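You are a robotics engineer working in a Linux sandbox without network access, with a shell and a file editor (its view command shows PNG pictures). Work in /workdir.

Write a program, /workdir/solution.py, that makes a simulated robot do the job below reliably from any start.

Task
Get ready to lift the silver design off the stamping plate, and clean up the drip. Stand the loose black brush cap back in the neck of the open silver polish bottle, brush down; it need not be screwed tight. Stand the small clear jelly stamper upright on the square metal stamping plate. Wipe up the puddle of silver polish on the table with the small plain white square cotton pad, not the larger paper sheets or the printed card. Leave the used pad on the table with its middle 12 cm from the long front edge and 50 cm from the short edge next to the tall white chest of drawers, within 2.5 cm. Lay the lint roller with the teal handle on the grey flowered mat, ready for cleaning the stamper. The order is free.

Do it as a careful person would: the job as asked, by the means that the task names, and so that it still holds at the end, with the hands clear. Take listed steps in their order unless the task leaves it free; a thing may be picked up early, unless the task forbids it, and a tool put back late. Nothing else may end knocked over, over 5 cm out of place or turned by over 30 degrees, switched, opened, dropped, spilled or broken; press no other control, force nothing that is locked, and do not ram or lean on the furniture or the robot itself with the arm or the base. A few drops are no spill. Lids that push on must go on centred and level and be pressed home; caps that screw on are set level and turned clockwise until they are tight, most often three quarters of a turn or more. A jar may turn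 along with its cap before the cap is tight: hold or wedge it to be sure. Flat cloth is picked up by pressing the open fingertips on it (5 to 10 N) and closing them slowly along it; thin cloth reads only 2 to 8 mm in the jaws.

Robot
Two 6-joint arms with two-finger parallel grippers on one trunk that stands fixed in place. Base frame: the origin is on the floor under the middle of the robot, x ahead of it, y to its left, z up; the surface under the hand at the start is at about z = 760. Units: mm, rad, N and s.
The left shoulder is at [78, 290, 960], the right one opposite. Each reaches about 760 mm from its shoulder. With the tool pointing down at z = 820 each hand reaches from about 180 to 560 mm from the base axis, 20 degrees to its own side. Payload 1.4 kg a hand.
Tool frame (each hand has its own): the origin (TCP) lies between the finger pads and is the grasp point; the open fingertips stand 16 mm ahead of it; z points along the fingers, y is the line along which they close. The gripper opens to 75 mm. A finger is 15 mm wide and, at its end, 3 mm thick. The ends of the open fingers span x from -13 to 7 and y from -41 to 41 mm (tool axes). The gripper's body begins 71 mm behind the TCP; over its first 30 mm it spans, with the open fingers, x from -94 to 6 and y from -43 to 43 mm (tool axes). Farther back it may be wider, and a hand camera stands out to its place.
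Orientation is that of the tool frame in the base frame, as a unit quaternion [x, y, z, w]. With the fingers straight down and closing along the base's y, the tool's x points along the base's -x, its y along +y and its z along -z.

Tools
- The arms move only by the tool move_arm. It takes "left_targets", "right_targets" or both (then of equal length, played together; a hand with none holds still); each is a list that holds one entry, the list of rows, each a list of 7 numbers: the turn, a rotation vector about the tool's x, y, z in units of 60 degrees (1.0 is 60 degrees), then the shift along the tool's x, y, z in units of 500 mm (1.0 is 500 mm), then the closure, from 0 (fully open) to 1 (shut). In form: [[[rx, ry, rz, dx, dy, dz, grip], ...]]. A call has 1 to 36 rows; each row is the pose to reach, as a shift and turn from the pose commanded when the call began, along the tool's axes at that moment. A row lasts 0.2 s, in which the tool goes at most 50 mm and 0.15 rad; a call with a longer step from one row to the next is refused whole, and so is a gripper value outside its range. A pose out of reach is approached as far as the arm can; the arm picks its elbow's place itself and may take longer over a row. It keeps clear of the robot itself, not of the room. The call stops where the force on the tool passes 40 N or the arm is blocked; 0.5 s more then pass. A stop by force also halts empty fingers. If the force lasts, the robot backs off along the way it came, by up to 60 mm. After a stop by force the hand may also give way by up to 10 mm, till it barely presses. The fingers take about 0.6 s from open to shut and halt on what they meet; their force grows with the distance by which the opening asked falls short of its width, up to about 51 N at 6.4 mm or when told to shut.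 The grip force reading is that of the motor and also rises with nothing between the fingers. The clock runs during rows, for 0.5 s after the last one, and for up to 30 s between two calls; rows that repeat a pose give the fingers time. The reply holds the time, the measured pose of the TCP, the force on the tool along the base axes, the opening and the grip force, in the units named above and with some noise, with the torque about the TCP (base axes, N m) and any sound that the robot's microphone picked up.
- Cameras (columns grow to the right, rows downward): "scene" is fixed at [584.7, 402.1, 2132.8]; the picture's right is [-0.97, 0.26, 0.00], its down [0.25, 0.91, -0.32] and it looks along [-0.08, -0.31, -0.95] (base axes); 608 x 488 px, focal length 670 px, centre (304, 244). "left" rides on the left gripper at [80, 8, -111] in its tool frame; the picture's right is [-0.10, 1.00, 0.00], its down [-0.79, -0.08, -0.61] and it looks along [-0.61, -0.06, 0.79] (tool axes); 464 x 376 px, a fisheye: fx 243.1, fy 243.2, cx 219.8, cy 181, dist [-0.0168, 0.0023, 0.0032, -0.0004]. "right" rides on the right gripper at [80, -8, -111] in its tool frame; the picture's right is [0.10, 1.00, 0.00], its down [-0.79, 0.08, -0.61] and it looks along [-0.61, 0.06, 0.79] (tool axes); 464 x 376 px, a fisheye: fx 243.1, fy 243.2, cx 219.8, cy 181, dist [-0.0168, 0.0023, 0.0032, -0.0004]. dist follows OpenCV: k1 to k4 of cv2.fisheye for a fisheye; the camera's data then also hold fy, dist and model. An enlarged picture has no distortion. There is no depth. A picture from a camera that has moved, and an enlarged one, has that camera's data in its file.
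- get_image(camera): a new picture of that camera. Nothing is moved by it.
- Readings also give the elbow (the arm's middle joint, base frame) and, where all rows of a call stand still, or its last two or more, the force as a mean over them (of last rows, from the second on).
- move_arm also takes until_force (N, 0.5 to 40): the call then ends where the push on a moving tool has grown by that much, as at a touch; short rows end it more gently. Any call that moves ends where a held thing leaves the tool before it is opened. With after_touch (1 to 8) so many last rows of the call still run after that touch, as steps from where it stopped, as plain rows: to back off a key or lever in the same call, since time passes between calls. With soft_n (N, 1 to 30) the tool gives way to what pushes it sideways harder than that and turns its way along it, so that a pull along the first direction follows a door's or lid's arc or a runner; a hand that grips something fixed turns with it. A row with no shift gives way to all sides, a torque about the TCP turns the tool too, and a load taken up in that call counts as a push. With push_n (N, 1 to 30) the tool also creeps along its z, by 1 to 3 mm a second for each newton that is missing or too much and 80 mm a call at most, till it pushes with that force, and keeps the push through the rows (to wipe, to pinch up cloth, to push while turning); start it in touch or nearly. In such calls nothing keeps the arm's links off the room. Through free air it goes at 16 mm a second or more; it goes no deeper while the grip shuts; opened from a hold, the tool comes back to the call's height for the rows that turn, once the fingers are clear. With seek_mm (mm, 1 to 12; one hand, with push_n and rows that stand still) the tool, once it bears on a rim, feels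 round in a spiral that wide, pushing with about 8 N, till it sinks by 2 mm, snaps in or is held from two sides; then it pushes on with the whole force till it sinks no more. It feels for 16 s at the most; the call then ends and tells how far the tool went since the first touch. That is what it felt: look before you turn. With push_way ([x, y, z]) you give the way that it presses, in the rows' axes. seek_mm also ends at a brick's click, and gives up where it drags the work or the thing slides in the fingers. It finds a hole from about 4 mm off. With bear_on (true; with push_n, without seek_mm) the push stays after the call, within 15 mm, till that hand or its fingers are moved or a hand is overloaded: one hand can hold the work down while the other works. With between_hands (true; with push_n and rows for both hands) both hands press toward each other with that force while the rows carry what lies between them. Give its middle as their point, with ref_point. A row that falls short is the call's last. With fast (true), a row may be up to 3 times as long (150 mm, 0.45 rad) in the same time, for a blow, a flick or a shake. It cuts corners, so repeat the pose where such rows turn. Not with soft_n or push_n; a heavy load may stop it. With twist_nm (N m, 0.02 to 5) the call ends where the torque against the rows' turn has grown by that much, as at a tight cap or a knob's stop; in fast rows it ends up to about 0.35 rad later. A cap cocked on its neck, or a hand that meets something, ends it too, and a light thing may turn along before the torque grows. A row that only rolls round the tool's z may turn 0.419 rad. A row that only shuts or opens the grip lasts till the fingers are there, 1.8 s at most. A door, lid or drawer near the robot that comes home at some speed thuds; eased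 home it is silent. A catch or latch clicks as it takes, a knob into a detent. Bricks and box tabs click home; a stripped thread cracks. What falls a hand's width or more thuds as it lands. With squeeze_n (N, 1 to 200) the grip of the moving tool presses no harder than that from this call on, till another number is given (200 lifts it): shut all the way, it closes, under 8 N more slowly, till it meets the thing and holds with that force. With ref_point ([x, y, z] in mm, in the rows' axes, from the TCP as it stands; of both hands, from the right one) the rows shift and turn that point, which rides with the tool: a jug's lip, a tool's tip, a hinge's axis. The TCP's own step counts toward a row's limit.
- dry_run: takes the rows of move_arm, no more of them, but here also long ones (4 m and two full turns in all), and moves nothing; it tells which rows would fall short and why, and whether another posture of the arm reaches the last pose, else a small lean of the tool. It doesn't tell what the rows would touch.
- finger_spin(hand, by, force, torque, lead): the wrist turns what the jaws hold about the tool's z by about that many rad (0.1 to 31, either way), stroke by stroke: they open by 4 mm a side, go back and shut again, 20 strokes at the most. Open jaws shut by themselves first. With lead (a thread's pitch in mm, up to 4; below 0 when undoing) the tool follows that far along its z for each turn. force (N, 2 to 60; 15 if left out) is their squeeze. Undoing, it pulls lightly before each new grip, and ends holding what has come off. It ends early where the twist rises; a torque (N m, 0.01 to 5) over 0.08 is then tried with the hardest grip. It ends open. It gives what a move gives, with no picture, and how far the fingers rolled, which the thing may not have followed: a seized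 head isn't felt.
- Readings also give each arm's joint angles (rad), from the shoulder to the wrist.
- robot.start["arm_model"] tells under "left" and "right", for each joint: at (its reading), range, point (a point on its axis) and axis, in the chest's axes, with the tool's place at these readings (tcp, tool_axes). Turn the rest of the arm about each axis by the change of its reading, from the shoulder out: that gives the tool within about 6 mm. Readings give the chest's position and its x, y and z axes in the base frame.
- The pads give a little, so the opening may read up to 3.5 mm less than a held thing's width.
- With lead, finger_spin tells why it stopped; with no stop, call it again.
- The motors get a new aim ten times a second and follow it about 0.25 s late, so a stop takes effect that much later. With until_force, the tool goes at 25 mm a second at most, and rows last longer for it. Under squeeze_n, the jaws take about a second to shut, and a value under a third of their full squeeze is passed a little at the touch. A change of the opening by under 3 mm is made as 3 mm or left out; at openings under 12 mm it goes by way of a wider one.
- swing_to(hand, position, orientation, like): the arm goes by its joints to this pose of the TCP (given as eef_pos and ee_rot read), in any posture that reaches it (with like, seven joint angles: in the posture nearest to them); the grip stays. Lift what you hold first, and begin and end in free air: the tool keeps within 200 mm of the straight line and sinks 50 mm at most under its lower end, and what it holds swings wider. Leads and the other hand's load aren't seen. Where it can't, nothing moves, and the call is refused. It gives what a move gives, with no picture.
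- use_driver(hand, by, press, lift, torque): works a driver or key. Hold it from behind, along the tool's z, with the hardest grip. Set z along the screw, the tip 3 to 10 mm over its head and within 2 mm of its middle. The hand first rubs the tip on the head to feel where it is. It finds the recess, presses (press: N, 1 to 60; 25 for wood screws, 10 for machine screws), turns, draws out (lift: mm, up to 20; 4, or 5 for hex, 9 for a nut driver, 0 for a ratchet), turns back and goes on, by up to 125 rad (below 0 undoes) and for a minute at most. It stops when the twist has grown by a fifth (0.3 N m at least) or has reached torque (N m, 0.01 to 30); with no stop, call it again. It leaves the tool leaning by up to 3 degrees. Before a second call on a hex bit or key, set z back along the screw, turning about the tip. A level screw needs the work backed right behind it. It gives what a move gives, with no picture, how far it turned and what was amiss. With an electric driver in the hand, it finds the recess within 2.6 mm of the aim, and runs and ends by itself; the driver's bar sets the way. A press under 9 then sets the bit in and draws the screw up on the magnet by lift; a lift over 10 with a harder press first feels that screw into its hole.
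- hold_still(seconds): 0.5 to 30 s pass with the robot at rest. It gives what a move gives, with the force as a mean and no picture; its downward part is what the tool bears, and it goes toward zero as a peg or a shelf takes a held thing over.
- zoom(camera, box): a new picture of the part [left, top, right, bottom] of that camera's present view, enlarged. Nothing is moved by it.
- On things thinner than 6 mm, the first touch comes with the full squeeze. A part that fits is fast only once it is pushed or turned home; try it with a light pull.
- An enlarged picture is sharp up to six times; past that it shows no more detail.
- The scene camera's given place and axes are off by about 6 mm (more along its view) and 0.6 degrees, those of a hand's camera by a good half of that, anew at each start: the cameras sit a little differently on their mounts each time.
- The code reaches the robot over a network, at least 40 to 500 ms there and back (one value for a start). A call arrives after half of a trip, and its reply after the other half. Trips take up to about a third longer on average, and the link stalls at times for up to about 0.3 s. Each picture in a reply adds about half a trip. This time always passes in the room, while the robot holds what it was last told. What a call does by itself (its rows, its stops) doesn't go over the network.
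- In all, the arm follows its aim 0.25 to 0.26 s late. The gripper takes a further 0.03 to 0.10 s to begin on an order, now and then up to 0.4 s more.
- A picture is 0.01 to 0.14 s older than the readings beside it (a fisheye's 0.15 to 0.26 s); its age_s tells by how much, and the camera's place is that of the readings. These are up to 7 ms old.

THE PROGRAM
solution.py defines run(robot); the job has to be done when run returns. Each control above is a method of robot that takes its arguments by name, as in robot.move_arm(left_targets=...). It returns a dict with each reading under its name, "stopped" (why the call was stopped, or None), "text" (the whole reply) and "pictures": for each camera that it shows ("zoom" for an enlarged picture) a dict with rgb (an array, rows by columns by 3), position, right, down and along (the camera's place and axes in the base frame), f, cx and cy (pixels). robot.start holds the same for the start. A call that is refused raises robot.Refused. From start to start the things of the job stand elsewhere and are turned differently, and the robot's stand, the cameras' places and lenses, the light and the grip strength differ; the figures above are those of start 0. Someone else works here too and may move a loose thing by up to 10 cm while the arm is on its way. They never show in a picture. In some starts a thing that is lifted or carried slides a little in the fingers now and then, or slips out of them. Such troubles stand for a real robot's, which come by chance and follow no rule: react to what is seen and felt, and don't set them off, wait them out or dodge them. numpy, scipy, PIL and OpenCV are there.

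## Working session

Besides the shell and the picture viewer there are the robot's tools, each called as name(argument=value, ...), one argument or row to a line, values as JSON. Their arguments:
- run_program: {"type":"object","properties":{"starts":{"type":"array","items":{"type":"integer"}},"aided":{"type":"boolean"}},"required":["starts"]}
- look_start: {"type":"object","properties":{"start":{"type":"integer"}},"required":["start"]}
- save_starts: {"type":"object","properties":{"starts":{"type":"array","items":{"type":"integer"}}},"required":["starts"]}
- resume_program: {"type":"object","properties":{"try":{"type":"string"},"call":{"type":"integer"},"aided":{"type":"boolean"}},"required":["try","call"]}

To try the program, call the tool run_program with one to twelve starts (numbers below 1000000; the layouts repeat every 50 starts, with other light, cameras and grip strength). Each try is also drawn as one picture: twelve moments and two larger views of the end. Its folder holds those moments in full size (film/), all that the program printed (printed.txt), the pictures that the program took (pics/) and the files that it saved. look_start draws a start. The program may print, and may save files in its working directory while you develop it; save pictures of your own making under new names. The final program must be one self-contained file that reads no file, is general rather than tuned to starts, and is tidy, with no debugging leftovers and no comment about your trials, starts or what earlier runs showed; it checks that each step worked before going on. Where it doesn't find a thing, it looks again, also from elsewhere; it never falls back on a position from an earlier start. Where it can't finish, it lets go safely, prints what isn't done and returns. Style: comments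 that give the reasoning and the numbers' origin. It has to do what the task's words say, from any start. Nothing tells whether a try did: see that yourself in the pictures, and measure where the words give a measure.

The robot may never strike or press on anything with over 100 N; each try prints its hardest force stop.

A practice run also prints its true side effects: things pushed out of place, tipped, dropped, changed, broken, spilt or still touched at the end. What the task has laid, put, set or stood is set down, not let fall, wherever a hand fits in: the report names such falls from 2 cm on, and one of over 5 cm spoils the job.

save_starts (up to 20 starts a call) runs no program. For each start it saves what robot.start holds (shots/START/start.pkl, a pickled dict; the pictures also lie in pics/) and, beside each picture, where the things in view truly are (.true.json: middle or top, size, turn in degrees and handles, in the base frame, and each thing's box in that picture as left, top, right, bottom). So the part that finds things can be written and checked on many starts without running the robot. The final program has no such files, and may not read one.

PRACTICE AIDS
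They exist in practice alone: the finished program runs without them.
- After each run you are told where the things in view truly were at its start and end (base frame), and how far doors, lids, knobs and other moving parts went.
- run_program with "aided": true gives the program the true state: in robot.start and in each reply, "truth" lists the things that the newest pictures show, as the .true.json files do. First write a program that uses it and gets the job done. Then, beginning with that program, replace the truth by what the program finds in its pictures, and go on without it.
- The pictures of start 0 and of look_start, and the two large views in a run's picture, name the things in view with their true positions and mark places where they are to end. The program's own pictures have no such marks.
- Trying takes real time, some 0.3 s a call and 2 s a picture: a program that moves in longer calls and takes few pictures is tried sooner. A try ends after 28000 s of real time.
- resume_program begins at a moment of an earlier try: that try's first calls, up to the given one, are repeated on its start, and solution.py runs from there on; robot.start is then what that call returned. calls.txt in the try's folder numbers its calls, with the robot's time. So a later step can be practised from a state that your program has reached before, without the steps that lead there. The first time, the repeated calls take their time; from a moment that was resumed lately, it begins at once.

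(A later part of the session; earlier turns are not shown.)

```bash
cd /workdir && python - <<'E'
from ed import *
sub('h_job.py','''        for _ in range(3):  # the joints' friction takes up a part of each go
            here = arm.pose()[0]
            if np.linalg.norm((goal - here)[:2]) > 4:''','''        for _ in range(6):  # the soft arm gives by up to 60 mm before the mat starts
            here = arm.pose()[0]
            if np.linalg.norm((goal - here)[:2]) > 4:''')
E
echo '{"tries":4,"forcemat":1,"skip":["cap_is_in","is_wiped","pad_lies","roller_lies"]}' > opts.json
```

```text
(no output)
```

run_program(
  starts=[38,39,12,21],
)

```text
start 38: the program ran to its end; ended at 597 s after 352 calls; force stops 0; side effects: none; picture: runs/071_start38/film.png
truly, at the start (base frame, mm): polish brush cap middle [655.0, -110.0, 770.0], turned -13.0 degrees; silver stamping polish middle [636.0, -2.0, 785.0], turned 70.0 degrees; jelly stamper middle [706.0, 13.0, 784.0], turned -173.0 degrees; penguin stamping plate middle [672.0, -90.0, 762.0], turned 82.0 degrees; cotton pad middle [389.0, -35.0, 761.0], its own corners [[383.0, 3.0, 761.0], [350.0, -41.0, 761.0], [394.0, -74.0, 761.0], [427.0, -30.0, 761.0]], 100% lying open; table front strip top [463.0, 103.0, 760.0], turned -135.0 degrees; lint roller middle [691.0, 372.0, 783.0], turned 146.0 degrees; flowered work mat middle [670.0, -105.0, 761.0], turned -135.0 degrees; polish brush cap middle [424.0, -219.0, 798.0], turned -160.0 degrees; polish brush cap middle [389.0, -269.0, 798.0], turned -146.0 degrees; blue stamping polish middle [424.0, -219.0, 783.0], turned -160.0 degrees; polish brush cap middle [346.0, -318.0, 798.0], turned -104.0 degrees; white stamping polish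 middle [389.0, -269.0, 783.0], turned -146.0 degrees; polish brush cap middle [470.0, -272.0, 798.0], turned -132.0 degrees; polish brush cap middle [435.0, -322.0, 798.0], turned -118.0 degrees; gel polish bottle middle [346.0, -318.0, 783.0], turned -104.0 degrees
truly, at the end (base frame, mm): polish brush cap middle [681.0, -96.0, 770.0], turned -14.0 degrees; silver stamping polish middle [663.0, 12.0, 785.0], turned 69.0 degrees; jelly stamper middle [700.0, -78.0, 785.0], turned 179.0 degrees; penguin stamping plate middle [699.0, -77.0, 762.0], turned 80.0 degrees; cotton pad middle [389.0, -35.0, 761.0], its own corners [[383.0, 3.0, 761.0], [350.0, -41.0, 761.0], [394.0, -74.0, 761.0], [427.0, -30.0, 761.0]], 100% lying open; table front strip top [463.0, 103.0, 760.0], turned -135.0 degrees; lint roller middle [691.0, 372.0, 783.0], turned 146.0 degrees; flowered work mat middle [697.0, -91.0, 761.0], turned -136.0 degrees; mixer cup middle [375.0, -559.0, 818.0], slid to -0.0 (shut 0.0, open 3.0); remover bottle middle [311.0, -679.0, 826.0], turned -147.0 degrees; vortex mixer middle [370.0, -554.0, 785.0], turned -135.0 degrees; polish brush cap middle [346.0, -318.0, 798.0], turned -104.0 degrees; gel polish bottle middle [346.0, -318.0, 783.0], turned -104.0 degrees; polish brush cap middle [389.0, -269.0, 798.0], turned -146.0 degrees; polish brush cap middle [435.0, -322.0, 798.0], turned -118.0 degrees; white stamping polish middle [389.0, -269.0, 783.0], turned -146.0 degrees
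truly, parts that move: mixer cup slides from 0 (shut) to 3 (open) mm: -0 at the start, -0 to -0 on the way, -0 at the end; mixer power key slides from 0 (shut) to 2 (open) mm: -0 at the start, -0 to -0 on the way, -0 at the end; jelly stamper head slides from 0 (shut) to 4 (open) mm: -0 at the start, -0 to -0 on the way, -0 at the end; dispenser lid turns from 0 (shut) to 125 (open) degrees: 0 at the start, 0 to 0 on the way, 0 at the end
Could not stand the stamper on the plate this time: the right arm was stopped: stopped in row 6 (right hand): the arm was blocked (hand on something outside); the commanded pose is now the measured one
Could not put back the mat this time: the right arm was stopped: stopped in row 5 (right hand): the arm was blocked (hand on something outside); the commanded pose is now the measured one
Could not put back the mat this time: the right arm was stopped: stopped in row 4 (right hand): the arm was blocked (hand on something outside); the commanded pose is now the measured one
Could not stand the stamper on the plate this time: neither arm can take the stamper to its place
Could not stand the stamper on the plate this time: neither arm can take the stamper to its place
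Not done: stand the stamper on the plate; put back the mat
calls 352 time None real 558s goal err None

start 39: the program ran to its end; ended at 359 s after 179 calls; force stops 0; side effects: none; picture: runs/071_start39/film.png
truly, at the start (base frame, mm): polish brush cap middle [655.0, -110.0, 770.0], turned -13.0 degrees; silver stamping polish middle [643.0, -7.0, 785.0], turned 62.0 degrees; jelly stamper middle [728.0, -13.0, 784.0], turned -117.0 degrees; penguin stamping plate middle [672.0, -90.0, 762.0], turned 82.0 degrees; cotton pad middle [389.0, -35.0, 761.0], its own corners [[383.0, 3.0, 761.0], [350.0, -41.0, 761.0], [394.0, -74.0, 761.0], [427.0, -30.0, 761.0]], 100% lying open; table front strip top [463.0, 103.0, 760.0], turned -135.0 degrees; lint roller middle [573.0, 288.0, 783.0], turned -72.0 degrees; flowered work mat middle [670.0, -105.0, 761.0], turned -135.0 degrees; polish brush cap middle [424.0, -219.0, 798.0], turned -160.0 degrees; polish brush cap middle [389.0, -269.0, 798.0], turned -146.0 degrees; polish brush cap middle [347.0, -318.0, 798.0], turned -104.0 degrees; blue stamping polish middle [424.0, -219.0, 783.0], turned -160.0 degrees; white stamping polish middle [389.0, -269.0, 783.0], turned -146.0 degrees; gel polish bottle middle [347.0, -318.0, 783.0], turned -104.0 degrees; polish brush cap middle [470.0, -272.0, 798.0], turned -132.0 degrees; polish brush cap middle [435.0, -322.0, 798.0], turned -118.0 degrees
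truly, at the end (base frame, mm): polish brush cap middle [652.0, -104.0, 770.0], turned -14.0 degrees; silver stamping polish middle [644.0, -1.0, 785.0], turned 60.0 degrees; jelly stamper middle [667.0, -85.0, 785.0], turned -149.0 degrees; penguin stamping plate middle [670.0, -85.0, 762.0], turned 80.0 degrees; cotton pad middle [389.0, -35.0, 761.0], its own corners [[383.0, 3.0, 761.0], [350.0, -41.0, 761.0], [394.0, -74.0, 761.0], [427.0, -30.0, 761.0]], 100% lying open; table front strip top [463.0, 103.0, 760.0], turned -135.0 degrees; lint roller middle [573.0, 288.0, 783.0], turned -72.0 degrees; flowered work mat middle [668.0, -99.0, 761.0], turned -137.0 degrees; remover bottle cap middle [311.0, -679.0, 888.0], turned -147.0 degrees; mixer cup middle [375.0, -559.0, 818.0], slid to -0.0 (shut 0.0, open 3.0); remover bottle middle [311.0, -679.0, 826.0], turned -147.0 degrees; vortex mixer middle [370.0, -554.0, 785.0], turned -135.0 degrees; polish brush cap middle [347.0, -318.0, 798.0], turned -104.0 degrees; gel polish bottle middle [347.0, -318.0, 783.0], turned -104.0 degrees; polish brush cap middle [389.0, -269.0, 798.0], turned -146.0 degrees; polish brush cap middle [435.0, -322.0, 798.0], turned -118.0 degrees
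truly, parts that move: mixer cup slides from 0 (shut) to 3 (open) mm: -0 at the start, -0 to -0 on the way, -0 at the end; mixer power key slides from 0 (shut) to 2 (open) mm: -0 at the start, -0 to -0 on the way, -0 at the end; jelly stamper head slides from 0 (shut) to 4 (open) mm: -0 at the start, -0 to -0 on the way, -0 at the end; sticky roll turns from 0 (shut) to 360 (open) degrees: -0 at the start, -0 to -0 on the way, -0 at the end
Could not stand the stamper on the plate this time: the right arm was stopped: stopped in row 6 (right hand): the arm was blocked (hand on something outside); the commanded pose is now the measured one
All steps are done.
calls 179 time None real 299s goal err None

start 12: the program ran to its end; ended at 290 s after 192 calls; force stops 0; side effects: none; picture: runs/071_start12/film.png
truly, at the start (base frame, mm): polish brush cap middle [591.0, 85.0, 770.0], turned 32.0 degrees; silver stamping polish middle [474.0, -15.0, 785.0], turned -168.0 degrees; jelly stamper middle [624.0, 281.0, 784.0], turned 30.0 degrees; penguin stamping plate middle [589.0, 112.0, 762.0], turned 126.0 degrees; cotton pad middle [350.0, -50.0, 761.0], its own corners [[319.0, -27.0, 761.0], [327.0, -81.0, 761.0], [381.0, -73.0, 761.0], [373.0, -19.0, 761.0]], 100% lying open; table front strip top [305.0, 100.0, 760.0], turned -90.0 degrees; lint roller middle [307.0, 294.0, 783.0], turned -42.0 degrees; flowered work mat middle [598.0, 100.0, 761.0], turned -90.0 degrees; sticky roll middle [345.0, 260.0, 783.0], turned to -0.0 degrees (shut 0.0, open 360.0); practice nail on the grey stand middle [483.0, 215.0, 778.0], turned -78.0 degrees; polish brush cap middle [505.0, -155.0, 798.0], turned -115.0 degrees; practice nail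 on the white stand middle [490.0, 270.0, 778.0], turned -95.0 degrees; blue stamping polish middle [505.0, -155.0, 783.0], turned -115.0 degrees; polish brush cap middle [515.0, -215.0, 798.0], turned -101.0 degrees; practice nail on the pink stand middle [500.0, 355.0, 777.0], turned -86.0 degrees; practice nail on the black stand middle [550.0, 275.0, 778.0], turned -104.0 degrees
truly, at the end (base frame, mm): polish brush cap middle [589.0, 79.0, 770.0], turned 34.0 degrees; silver stamping polish middle [471.0, -22.0, 785.0], turned -168.0 degrees; jelly stamper middle [587.0, 105.0, 785.0], turned 22.0 degrees; penguin stamping plate middle [587.0, 106.0, 762.0], turned 127.0 degrees; cotton pad middle [350.0, -50.0, 761.0], its own corners [[319.0, -27.0, 761.0], [327.0, -81.0, 761.0], [381.0, -73.0, 761.0], [373.0, -19.0, 761.0]], 100% lying open; table front strip top [305.0, 100.0, 760.0], turned -90.0 degrees; lint roller middle [307.0, 294.0, 783.0], turned -42.0 degrees; flowered work mat middle [595.0, 94.0, 761.0], turned -90.0 degrees; sticky roll middle [345.0, 260.0, 783.0], turned to -0.0 degrees (shut 0.0, open 360.0)
truly, parts that move: sticky roll turns from 0 (shut) to 360 (open) degrees: -0 at the start, -0 to -0 on the way, -0 at the end; jelly stamper head slides from 0 (shut) to 4 (open) mm: -0 at the start, -0 to -0 on the way, -0 at the end
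Could not stand the stamper on the plate this time: the left arm was stopped: stopped in row 3 (left hand): the arm was blocked (hand on something outside); the commanded pose is now the measured one
All steps are done.
calls 192 time None real 282s goal err None

start 21: the program ran to its end; ended at 289 s after 180 calls; force stops 0; side effects: none; picture: runs/071_start21/film.png
truly, at the start (base frame, mm): polish brush cap middle [591.0, 35.0, 770.0], turned 32.0 degrees; silver stamping polish middle [503.0, 38.0, 785.0], turned 134.0 degrees; jelly stamper middle [645.0, 157.0, 784.0], turned -52.0 degrees; penguin stamping plate middle [589.0, 62.0, 762.0], turned 126.0 degrees; cotton pad middle [350.0, -100.0, 761.0], its own corners [[319.0, -77.0, 761.0], [327.0, -131.0, 761.0], [381.0, -123.0, 761.0], [373.0, -69.0, 761.0]], 100% lying open; table front strip top [305.0, 50.0, 760.0], turned -90.0 degrees; lint roller middle [262.0, 261.0, 783.0], turned -50.0 degrees; flowered work mat middle [598.0, 50.0, 761.0], turned -90.0 degrees; sticky roll middle [295.0, 222.0, 783.0], turned to -0.0 degrees (shut 0.0, open 360.0); practice nail on the grey stand middle [483.0, 165.0, 778.0], turned -78.0 degrees; practice nail on the white stand middle [490.0, 220.0, 778.0], turned -95.0 degrees; polish brush cap middle [505.0, -205.0, 798.0], turned -115.0 degrees; blue stamping polish middle [505.0, -205.0, 783.0], turned -115.0 degrees; practice nail on the pink stand middle [500.0, 305.0, 777.0], turned -86.0 degrees; practice nail on the black stand middle [550.0, 225.0, 778.0], turned -104.0 degrees; polish brush cap middle [515.0, -265.0, 798.0], turned -101.0 degrees
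truly, at the end (base frame, mm): polish brush cap middle [584.0, 38.0, 770.0], turned 32.0 degrees; silver stamping polish middle [496.0, 39.0, 785.0], turned 134.0 degrees; jelly stamper middle [581.0, 65.0, 785.0], turned -89.0 degrees; penguin stamping plate middle [583.0, 64.0, 762.0], turned 127.0 degrees; cotton pad middle [350.0, -100.0, 761.0], its own corners [[319.0, -77.0, 761.0], [327.0, -131.0, 761.0], [381.0, -123.0, 761.0], [373.0, -69.0, 761.0]], 100% lying open; table front strip top [305.0, 50.0, 760.0], turned -90.0 degrees; lint roller middle [262.0, 261.0, 783.0], turned -50.0 degrees; flowered work mat middle [591.0, 52.0, 761.0], turned -89.0 degrees; sticky roll middle [295.0, 222.0, 783.0], turned to -0.0 degrees (shut 0.0, open 360.0); polish brush cap middle [520.0, -330.0, 798.0], turned -59.0 degrees
truly, parts that move: sticky roll turns from 0 (shut) to 360 (open) degrees: -0 at the start, -0 to -0 on the way, -0 at the end; jelly stamper head slides from 0 (shut) to 4 (open) mm: -0 at the start, -0 to -0 on the way, -0 at the end
Could not stand the stamper on the plate this time: the left arm was stopped: stopped in row 4 (left hand): the arm was blocked (hand on something outside); the commanded pose is now the measured one
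All steps are done.
calls 180 time None real 271s goal err None
```

```bash
cd /workdir && for s in 38 39 12 21; do echo == $s; grep -E "MATSLIDE|mat slid|mat at|Could|ERRAND" runs/071_start$s/log.txt | awk '{k=$0; sub(/^\[[0-9]+\]/,"",k)} k!=p{print} {p=k}' | cut -c1-130; done
```

```text
== 38
[17]   mat at [539.1 401.8 761. ] -0.9
[59] MATSLIDE right spot [-82.8 -80.8] way [-21.2 -21.2   0. ] centre [539.1 401.8 761. ] -0.8521360146166724
[80] Could not stand the stamper on the plate this time: the right arm was stopped: stopped in row 6 (right hand): the arm was blo
[90]   mat at [525.1 392.8 761. ] -3.3
[96] ERRAND the stamper left cost 2.7 lean at place 60 grip [ -5.6  -2.3 805.9] goal [  -7.8   12.2 -760. ] -8
[155]   mat at [525.  392.8 761. ] -3.3
[161] MATSLIDE right spot [-112.7  -80.9] way [14.1  9.   0. ] centre [525.  392.8 761. ] -3.3320458528149692
[177]   mat slid, hand [18.9 15.8  2.3] F [3.2, 0.1, 6.7]
[196]   mat at [543.2 420.2 761. ] -2.2
[202] MATSLIDE right spot [ -52.8 -100.8] way [ -4.1 -18.3   0. ] centre [543.2 420.2 761. ] -2.166880278740215
[224] Could not put back the mat this time: the right arm was stopped: stopped in row 5 (right hand): the arm was blocked (hand on
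[234]   mat at [542.8 419.  761. ] -2.2
[240] MATSLIDE right spot [ -52.8 -100.8] way [ -3.6 -17.2   0. ] centre [542.8 419.  761. ] -2.168484696996627
[263] Could not put back the mat this time: the right arm was stopped: stopped in row 4 (right hand): the arm was blocked (hand on
[273]   mat at [542. 416. 761.] -2.2
[279] MATSLIDE right spot [ -52.8 -100.8] way [ -2.8 -14.2   0. ] centre [542. 416. 761.] -2.1834752038800542
[295]   mat slid, hand [ 2.3 -6.3 -0.5] F [4.8, 2.8, 7.7]
[314]   mat at [548.7 429.8 761. ] -2.2
[320] Could not stand the stamper on the plate this time: neither arm can take the stamper to its place
[330]   mat at [548.7 429.8 761. ] -2.2
[336] Could not stand the stamper on the plate this time: neither arm can take the stamper to its place
[346]   mat at [548.7 429.8 761. ] -2.2
== 39
[14]   mat at [551.6 394.  761. ] 0.0
[53] MATSLIDE right spot [-102.8 -100.8] way [-21.2 -21.2   0. ] centre [551.6 394.  761. ] 0.0030456074406965132
[74] Could not stand the stamper on the plate this time: the right arm was stopped: stopped in row 6 (right hand): the arm was blo
[81]   mat at [539.  384.9 761. ] -2.1
[87] ERRAND the stamper right cost 4.9 lean at place 60 grip [ -3.6  -8.8 808.7] goal [  -8.1   12.2 -760. ] -30
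[140]   mat at [539.  384.9 761. ] -2.1
[146] MATSLIDE right spot [-102.8  -80.8] way [12.6  9.1  0. ] centre [539.  384.9 761. ] -2.0748485171202358
[158]   mat slid, hand [11.2 16.   2. ] F [-6.6, -1.5, 5.8]
[173]   mat at [545.8 395.8 761. ] -1.8
== 12
[17]   mat at [599.7  81.2 761. ] -0.8
[53]   mat at [599.7  81.1 761. ] -0.8
[59] MATSLIDE left spot [-83.3   0.4] way [-30.    0.8   0. ] centre [599.7  81.1 761. ] -0.8380937993830633
[81] Could not stand the stamper on the plate this time: the left arm was stopped: stopped in row 3 (left hand): the arm was block
[91]   mat at [583.4  75.4 761. ] -2.1
[97] ERRAND the stamper left cost 0.6 lean at place 40 grip [  0.   0. 801.] goal [  -7.9   12.1 -760. ] -8
[150]   mat at [583.5  75.4 761. ] -2.1
[156] MATSLIDE left spot [-103.3  -39.6] way [16.2  5.8  0. ] centre [583.5  75.4 761. ] -2.099791142550644
[168]   mat slid, hand [18.   2.6  2. ] F [-3.7, -1.9, 5.4]
[186]   mat at [597.   74.9 761. ] -0.6
== 21
[17]   mat at [594.4  34.2 761. ] -0.8
[57] MATSLIDE left spot [-73.3  40.4] way [-30.    0.8   0. ] centre [594.4  34.2 761. ] -0.8070150942779323
[79] Could not stand the stamper on the plate this time: the left arm was stopped: stopped in row 4 (left hand): the arm was block
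[89]   mat at [576.8  28.5 761. ] -1.1
[93] ERRAND the stamper left cost 0.7 lean at place 35 grip [  0.   0. 801.] goal [  -8.2   12.1 -760. ] -38
[143]   mat at [576.8  28.5 761. ] -1.1
[147] MATSLIDE right spot [-113.2  -70.5] way [17.5  5.7  0. ] centre [576.8  28.5 761. ] -1.1201378119152257
[158]   mat slid, hand [16.8  6.2  1.8] F [-7.3, -4.6, 5.8]
[176]   mat at [587.7  36.6 761. ] -0.2
```

```bash
cd /workdir && cp -r src src_071 && diff -r src_068 src_069 | grep -v "^> " | head -40; rm -r src && cp -r src_068 src && python - <<'E'
from ed import *
sub('f_survey.py','''    def obstacles(self, without=None):
        things = [(shape, x) for shape, x in self.places.items() if shape is not without]
        things += [(NAIL_STAND, x) for x in self.stands]
        return [part for shape, x in things for part in shape.blocks(x)] + self.clutter + [self.robot_stand]
''','''    def loose_things(self, without=None):
        things = [(shape, x) for shape, x in self.places.items() if shape is not without]
        things += [(NAIL_STAND, x) for x in self.stands]
        return [part for shape, x in things for part in shape.blocks(x)] + self.clutter

    def obstacles(self, without=None):
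        return self.loose_things(without) + [self.robot_stand]
''')
sub('h_job.py','''        """The hand keeps its axes all the way, and a centimetre of reach in hand for its corrections."""
''','''        """The hand keeps its axes all the way. As it strays by a centimetre, it needs that much reach and room."""
''')
sub('h_job.py','''            cost[arm.solve(p, R)[1] < 10] = np.inf
        return''','''            cost[arm.solve(p, R)[1] < 10] = np.inf
        balls, things = hand_shape(arm, self.OPENING), survey.loose_things()
        for p in polyline(places, 12):
            room = min(np.linalg.norm(p - places[0]) / 4, 12)  # it begins where it is sent
            cost[clearance(balls, np.tile(p, (len(R), 1)), R, things) < room] = np.inf
        return''')
sub('h_job.py','''        """The pad is full with about four fifths of the puddle's 1100 mm²; the rest can only be thinned out."""
        left = sum(map(len, self.survey.puddles(self.survey.wide)))
        return self.wipes > 0 and left < (90 if self.wipes == 1 else 350)
''','''        """The pad is full with about four fifths of the puddle's 1100 mm²; the rest can only be thinned out.

        What two strokes leave away from the puddle's place is a film, which a third would just spread.
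        """
        patches = self.survey.puddles(self.survey.wide)
        if self.wipes > 1:
            patches = [patch[np.linalg.norm(patch - self.puddle, axis=1) < 30] for patch in patches]
        return self.wipes > 0 and sum(map(len, patches)) < (90 if self.wipes == 1 else 350)
''')
sub('h_job.py','''        axes = -turn(2, self.mat.yaw)[:2, :2].T  # away from the mat, and to the right
''','''        if not self.wipes:
            self.puddle = middle
        axes = -turn(2, self.mat.yaw)[:2, :2].T  # away from the mat, and to the right
''')
sub('h_job.py','self.survey = self.pad_goal = self.lean =','self.survey = self.puddle = self.pad_goal = self.lean =')
E
python lint.py | tail -1; echo '{"tries":6}' > opts.json; sed -n '/def work/,$p' src/h_job.py; sed -n 1,60p src/a_core.py
```

```text
diff -r src_068/h_job.py src_069/h_job.py
3c3
< # ---------------------------------------------------------------- wiping
---
104a105,147
133c176
<         self.survey = self.pad_goal = self.lean = self.bottle_home = None
---
295a339,363
300a369
302c371
<             self.perform(StamperErrand(self.arms, self.survey))
---
381c450,451
<                  "put the bottle back where it stood": (self.bottle_is_back, self.put_bottle_back),
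---
385,387c455
<         cap, stamper, bottle, roller, *_ = tries = dict.fromkeys(steps, 0)
<         # The bottle is fetched for the sake of cap and stamper, and the roller must not take its place meanwhile.
<         waits = {bottle: {cap, stamper}, roller: {bottle}}
---
392d459
<             to_try = [name for name in to_try if waits.get(name, set()).isdisjoint(to_try)]
394a462,463
2195 lines []
    def work(self):
        """Returns the steps that are not done. The cap is first, since it lies against the plate."""
        steps = {"stand the brush cap in the bottle": (self.cap_is_in, self.put_cap_in),
                 "stand the stamper on the plate": (self.stamper_stands, self.stand_stamper),
                 "put the bottle back where it stood": (self.bottle_is_back, self.put_bottle_back),
                 "lay the lint roller on the mat": (self.roller_lies, self.lay_roller),
                 "wipe up the puddle": (self.is_wiped, self.wipe),
                 "leave the pad at its place": (self.pad_lies, self.leave_pad)}
        cap, stamper, bottle, roller, *_ = tries = dict.fromkeys(steps, 0)
        # The bottle is fetched for the sake of cap and stamper, and the roller must not take its place meanwhile.
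        waits = {bottle: {cap, stamper}, roller: {bottle}}
        while True:
            self.look()
            undone = [name for name, (done, _) in steps.items() if not done()]
            to_try = [name for name in undone if tries[name] < self.TRIES]
            to_try = [name for name in to_try if waits.get(name, set()).isdisjoint(to_try)]
            if not to_try:
                return undone
            name = min(to_try, key=lambda name: tries[name] // 2)  # after two tries, others go first
            tries[name] += 1
            try:
                steps[name][1]()
            except (Trouble, self.robot.Refused, ValueError) as trouble:  # the last: a fit had nothing to go on
                print(f"Could not {name} this time: {trouble}")


def run(robot):
    try:
        undone = Job(robot).work()
    except (Trouble, robot.Refused, ValueError) as trouble:
        print(f"The job is not done: {trouble}")
        return
    print("Not done: " + "; ".join(undone) if undone else "All steps are done.")
"""Cap into the bottle, stamper onto the plate, lint roller onto the mat, puddle wiped, pad put by.

The arms' readings are off by millimetres and degrees, and the brush has 1.3 mm of play in the
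bottle's neck, so all is done by sight. The scene camera maps the flowered mat and finds the things
by their outlines; each hand finds its own true pose by matching its picture against that map.
After every step the arms park and the table is surveyed anew. That tells whether the step worked,
and where a thing that has slipped or been moved now is.
"""
import contextlib
import copy
import itertools

import cv2
import numpy as np
from scipy import ndimage
from scipy.optimize import least_squares
from scipy.spatial.transform import Rotation

# All lengths are mm; the things' sizes were measured in enlarged pictures. Places count from the
# robot's base, but along the table's axes: x from its front to its back, y to the left. The robot
# may stand at a slant to the table; "facing" is its heading in these axes.
TABLE_Z = 760.0
MAT_Z = 761.0
MAT_HALF = np.array([142.5, 210.0])
UP = np.array([0.0, 0.0, 1.0])


class Trouble(Exception):
    """A step did not work out; the caller may look again and retry."""


def thrice(attempt):
    for _ in range(2):
        with contextlib.suppress(Trouble):
            return attempt()
    return attempt()


# ---------------------------------------------------------------- geometry

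def turn(axis, angle):
    return Rotation.from_rotvec(np.multiply.outer(angle, np.eye(3)[axis])).as_matrix()


def heading(angle):
    return np.stack([np.cos(angle), np.sin(angle), np.zeros_like(angle)], -1)


def unit(v):
    return v / np.linalg.norm(v, axis=-1, keepdims=True)


def rotvec(R):
    return Rotation.from_matrix(R).as_rotvec()


def spin(v):
    return Rotation.from_rotvec(v).as_matrix()
```

```bash
cd /workdir && cat t121.py; head -c 1500 exp16.py; echo; echo ------; head -c 1500 exp17.py; echo; echo -----; head -c 1800 exp18.py; for i in 8 9 10 11 12 13 14 15; do echo "exp$i: $(head -1 exp$i.py | cut -c1-150)"; done
```

```text
"first and last survey of plain runs, as plans of the table before the mat"
import sys,glob,json,cv2,numpy as np,solution_067 as M
from PIL import Image
def load(f):
    d=json.load(open(f));d['rgb']=np.array(Image.open(f[:-5]+'.png').convert('RGB'));return d
def one(run):
    fs=sorted(glob.glob(f'runs/{run}/pics/*.json'),key=lambda f:int(f.split('/')[-1].split('_')[0]))
    eye=json.load(open([f for f in fs if f.endswith('_scene.json')][0]))['position']
    groups=[[]]
    for f in fs:
        d=json.load(open(f))
        if np.allclose(d['position'],eye,atol=1):
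            if f.endswith('_scene.json') and groups[-1]: groups.append([])
            if f.endswith('_zoom.json'): groups[-1].append(f)
    groups=[g for g in groups if len({json.load(open(f))['f'] for f in g})>1]
    out=[]
    for g in (groups[0],groups[-1]):
        V=[M.View(load(f)) for f in g]
        if not out: c,yaw=M.find_mat(M.View(load([f for f in fs if 'scene' in f][-1])),np.array([600,0,761.]),84)
        P=M.grid(c+M.turn(2,yaw)@[-130,-20,0],(240,290),1.5,yaw)
        im=M.mosaic(V,P).astype(np.uint8);cv2.putText(im,run[9:],(2,12),0,.45,(255,0,0));out.append(im)
    return np.hstack(out)
ims=[one(r) for r in sys.argv[1:]]
while len(ims)%2: ims.append(0*ims[0])
Image.fromarray(np.vstack([np.hstack(ims[i:i+2]) for i in range(0,len(ims),2)])).save('v/b.png')
from exp5 import *
PAD.least_close=0.05
def run(robot):
    try: run_(robot)
    except Exception as e:
        import traceback;log(traceback.format_exc());print(repr(e)[:150])
def run_(robot):
    s=int(os.getcwd().split('start')[-1]);v=VARIANT[s];print(v)
    j,a=begin(robot);S=j.survey;P=S.puddles()[0].mean(0)[:2]
    def measure(t):
        mid=at_height(P+[-20,-70],760);pl=Plan(j.mat.scene.cover(corners(mid,(100,220)),.4),mid,(100,220),.5);dev.keep('m'+t,pl.view)
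        S.places[PAD]=PAD.find(pl,3)[0][0]
    def go(to,step=5,tol=10):
        for k in range(5):
            way=at_height(to-a.pose()[0][:2],0)
            if np.linalg.norm(way)<tol: break
            a.glide(a.pose()[0]+way,step,push_n=e.PUSH);a.locate()
        e.x=np.r_[a.pose()[0][:2],e.x[2]];log('at',a.pose()[0][:2]-P,'to',to-P,k)
    def path(stops,step=5):
        p=a.pose()[0];a.glide([p+at_height(d,0) for d in stops],step,push_n=e.PUSH);a.locate();log('path end',a.pose()[0][:2]-P)
    def new():
        e=PadSlide([a],S,[(*(P+[0,40]),5)]);a.swing([a.aside(300,400,.5),a.solve(*e.over(130))[0]],opening=e.OPENING);e.press();return e
    def done(t): go(P-[0,75],5,15);e.release();a.withdraw();measure(t)
    def snap(t): dev.keep('w'+t,a.picture(),x=e.x);log('lead',a.aim[0]-a.reading()[0],a.reply['right_contact_force'])
    def off(t): e.release();a.withdraw();measure(t)
    measure('0');e=new()
    if v.startswith('regather'):
        go(P-[0,72],5,7);go(P+[0,38],5,15)
        if v=='regather2': go(P+
------
import devrun,dev,numpy as np
from devrun import M,log,ST
def run(robot):
    robot=ST['r']=dev.Rec(robot)
    j=M.Job(robot);c=j.mat.centre;log(c,j.mat.yaw,j.arms[0].facing,[len(a.sightings) for a in j.arms])
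    S=M.Survey(j.mat,j.robot_stand,{},[])
    a=j.arms[0]
    dev.keep('scene',j.mat.scene.picture(),centre=c)
    for v in j.mat.scene.cover(M.corners(M.at_height(c+[-270,-750,0],760),(200,150)),.8): dev.keep('zoom',v,centre=c)
    dev.keep('hand',a.picture(),centre=c)
    a.swing([a.aside(300,400,.5)]);v=a.locate();dev.keep('hand',v or a.picture(),centre=c,loc=v is not None)
    for dx,dy,z,lean,az in ((-230,-430,1000,.15,-.4),(-260,-480,1020,.2,-.4),(-150,-520,1020,0,.3),(-150,-560,1020,0,.8)):
        p=M.at_height(c+[dx,dy,0],z);R=M.leaning(az,lean);log(dx,dy,M.stretch(a,p,R))
        if np.isfinite(M.stretch(a,p,R)):
            try: a.swing([a.solve(p,R)[0]])
            except M.Trouble as t: log(t)
            v=a.locate();dev.keep('hand',v or a.picture(),centre=c,loc=v is not None);log('located',v is not None)

-----
import devrun,dev,numpy as np
from devrun import M,log,ST
def run(robot):
    robot=ST['r']=dev.Rec(robot);job=M.Job(robot);job.look();arm=job.arms[0];mat=job.mat
    for dx,dy,z,lean,az in ((-100,-500,1010,.15,-.4),(-100,-530,1010,.15,-.4),(-80,-470,1010,.15,-.4),(-100,-500,1040,.15,-.4),(-80,-500,1010,.3,-.4),(-60,-530,1030,.3,-.4)):
        p=M.at_height(mat.centre+[dx,dy,0],z)
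        arm.swing([arm.aside(300,400,.5),arm.solve(p,M.leaning(az,lean))[0]],opening=75);robot.hold_still(seconds=.5);pic=arm.picture()
        loc=mat.locate(pic,12) or mat.locate(pic,36)
        R=M.turn(2,mat.yaw);start=M.at_height(mat.centre+R@[-258,-480,0],760)
        e=M.table_edge(loc or pic,start,R@[0,-1,0],150,30)
        print(dx,dy,z,lean,round(arm.range(p)),bool(loc),None if e is None else (mat.local(e[0])-[0,-750]).round(1))
    arm.park()
exp8: import os,devrun,dev,pickle;from devrun import M,log,ST
exp9: from exp5 import *
exp10: from exp5 import *
exp11: from exp5 import *
exp12: from exp5 import *
exp13: from exp5 import *
exp14: from exp5 import *
exp15: from exp5 import *
```

```bash
cd /workdir && python -c "import dev;open('solution.py','w').write(dev.source())" && cp solution.py solution_072.py && cp -r src src_072 && python -c "import ast;ast.parse(open('solution.py').read())" && wc solution.py
```

```text
  2194  13283 104896 solution.py
```

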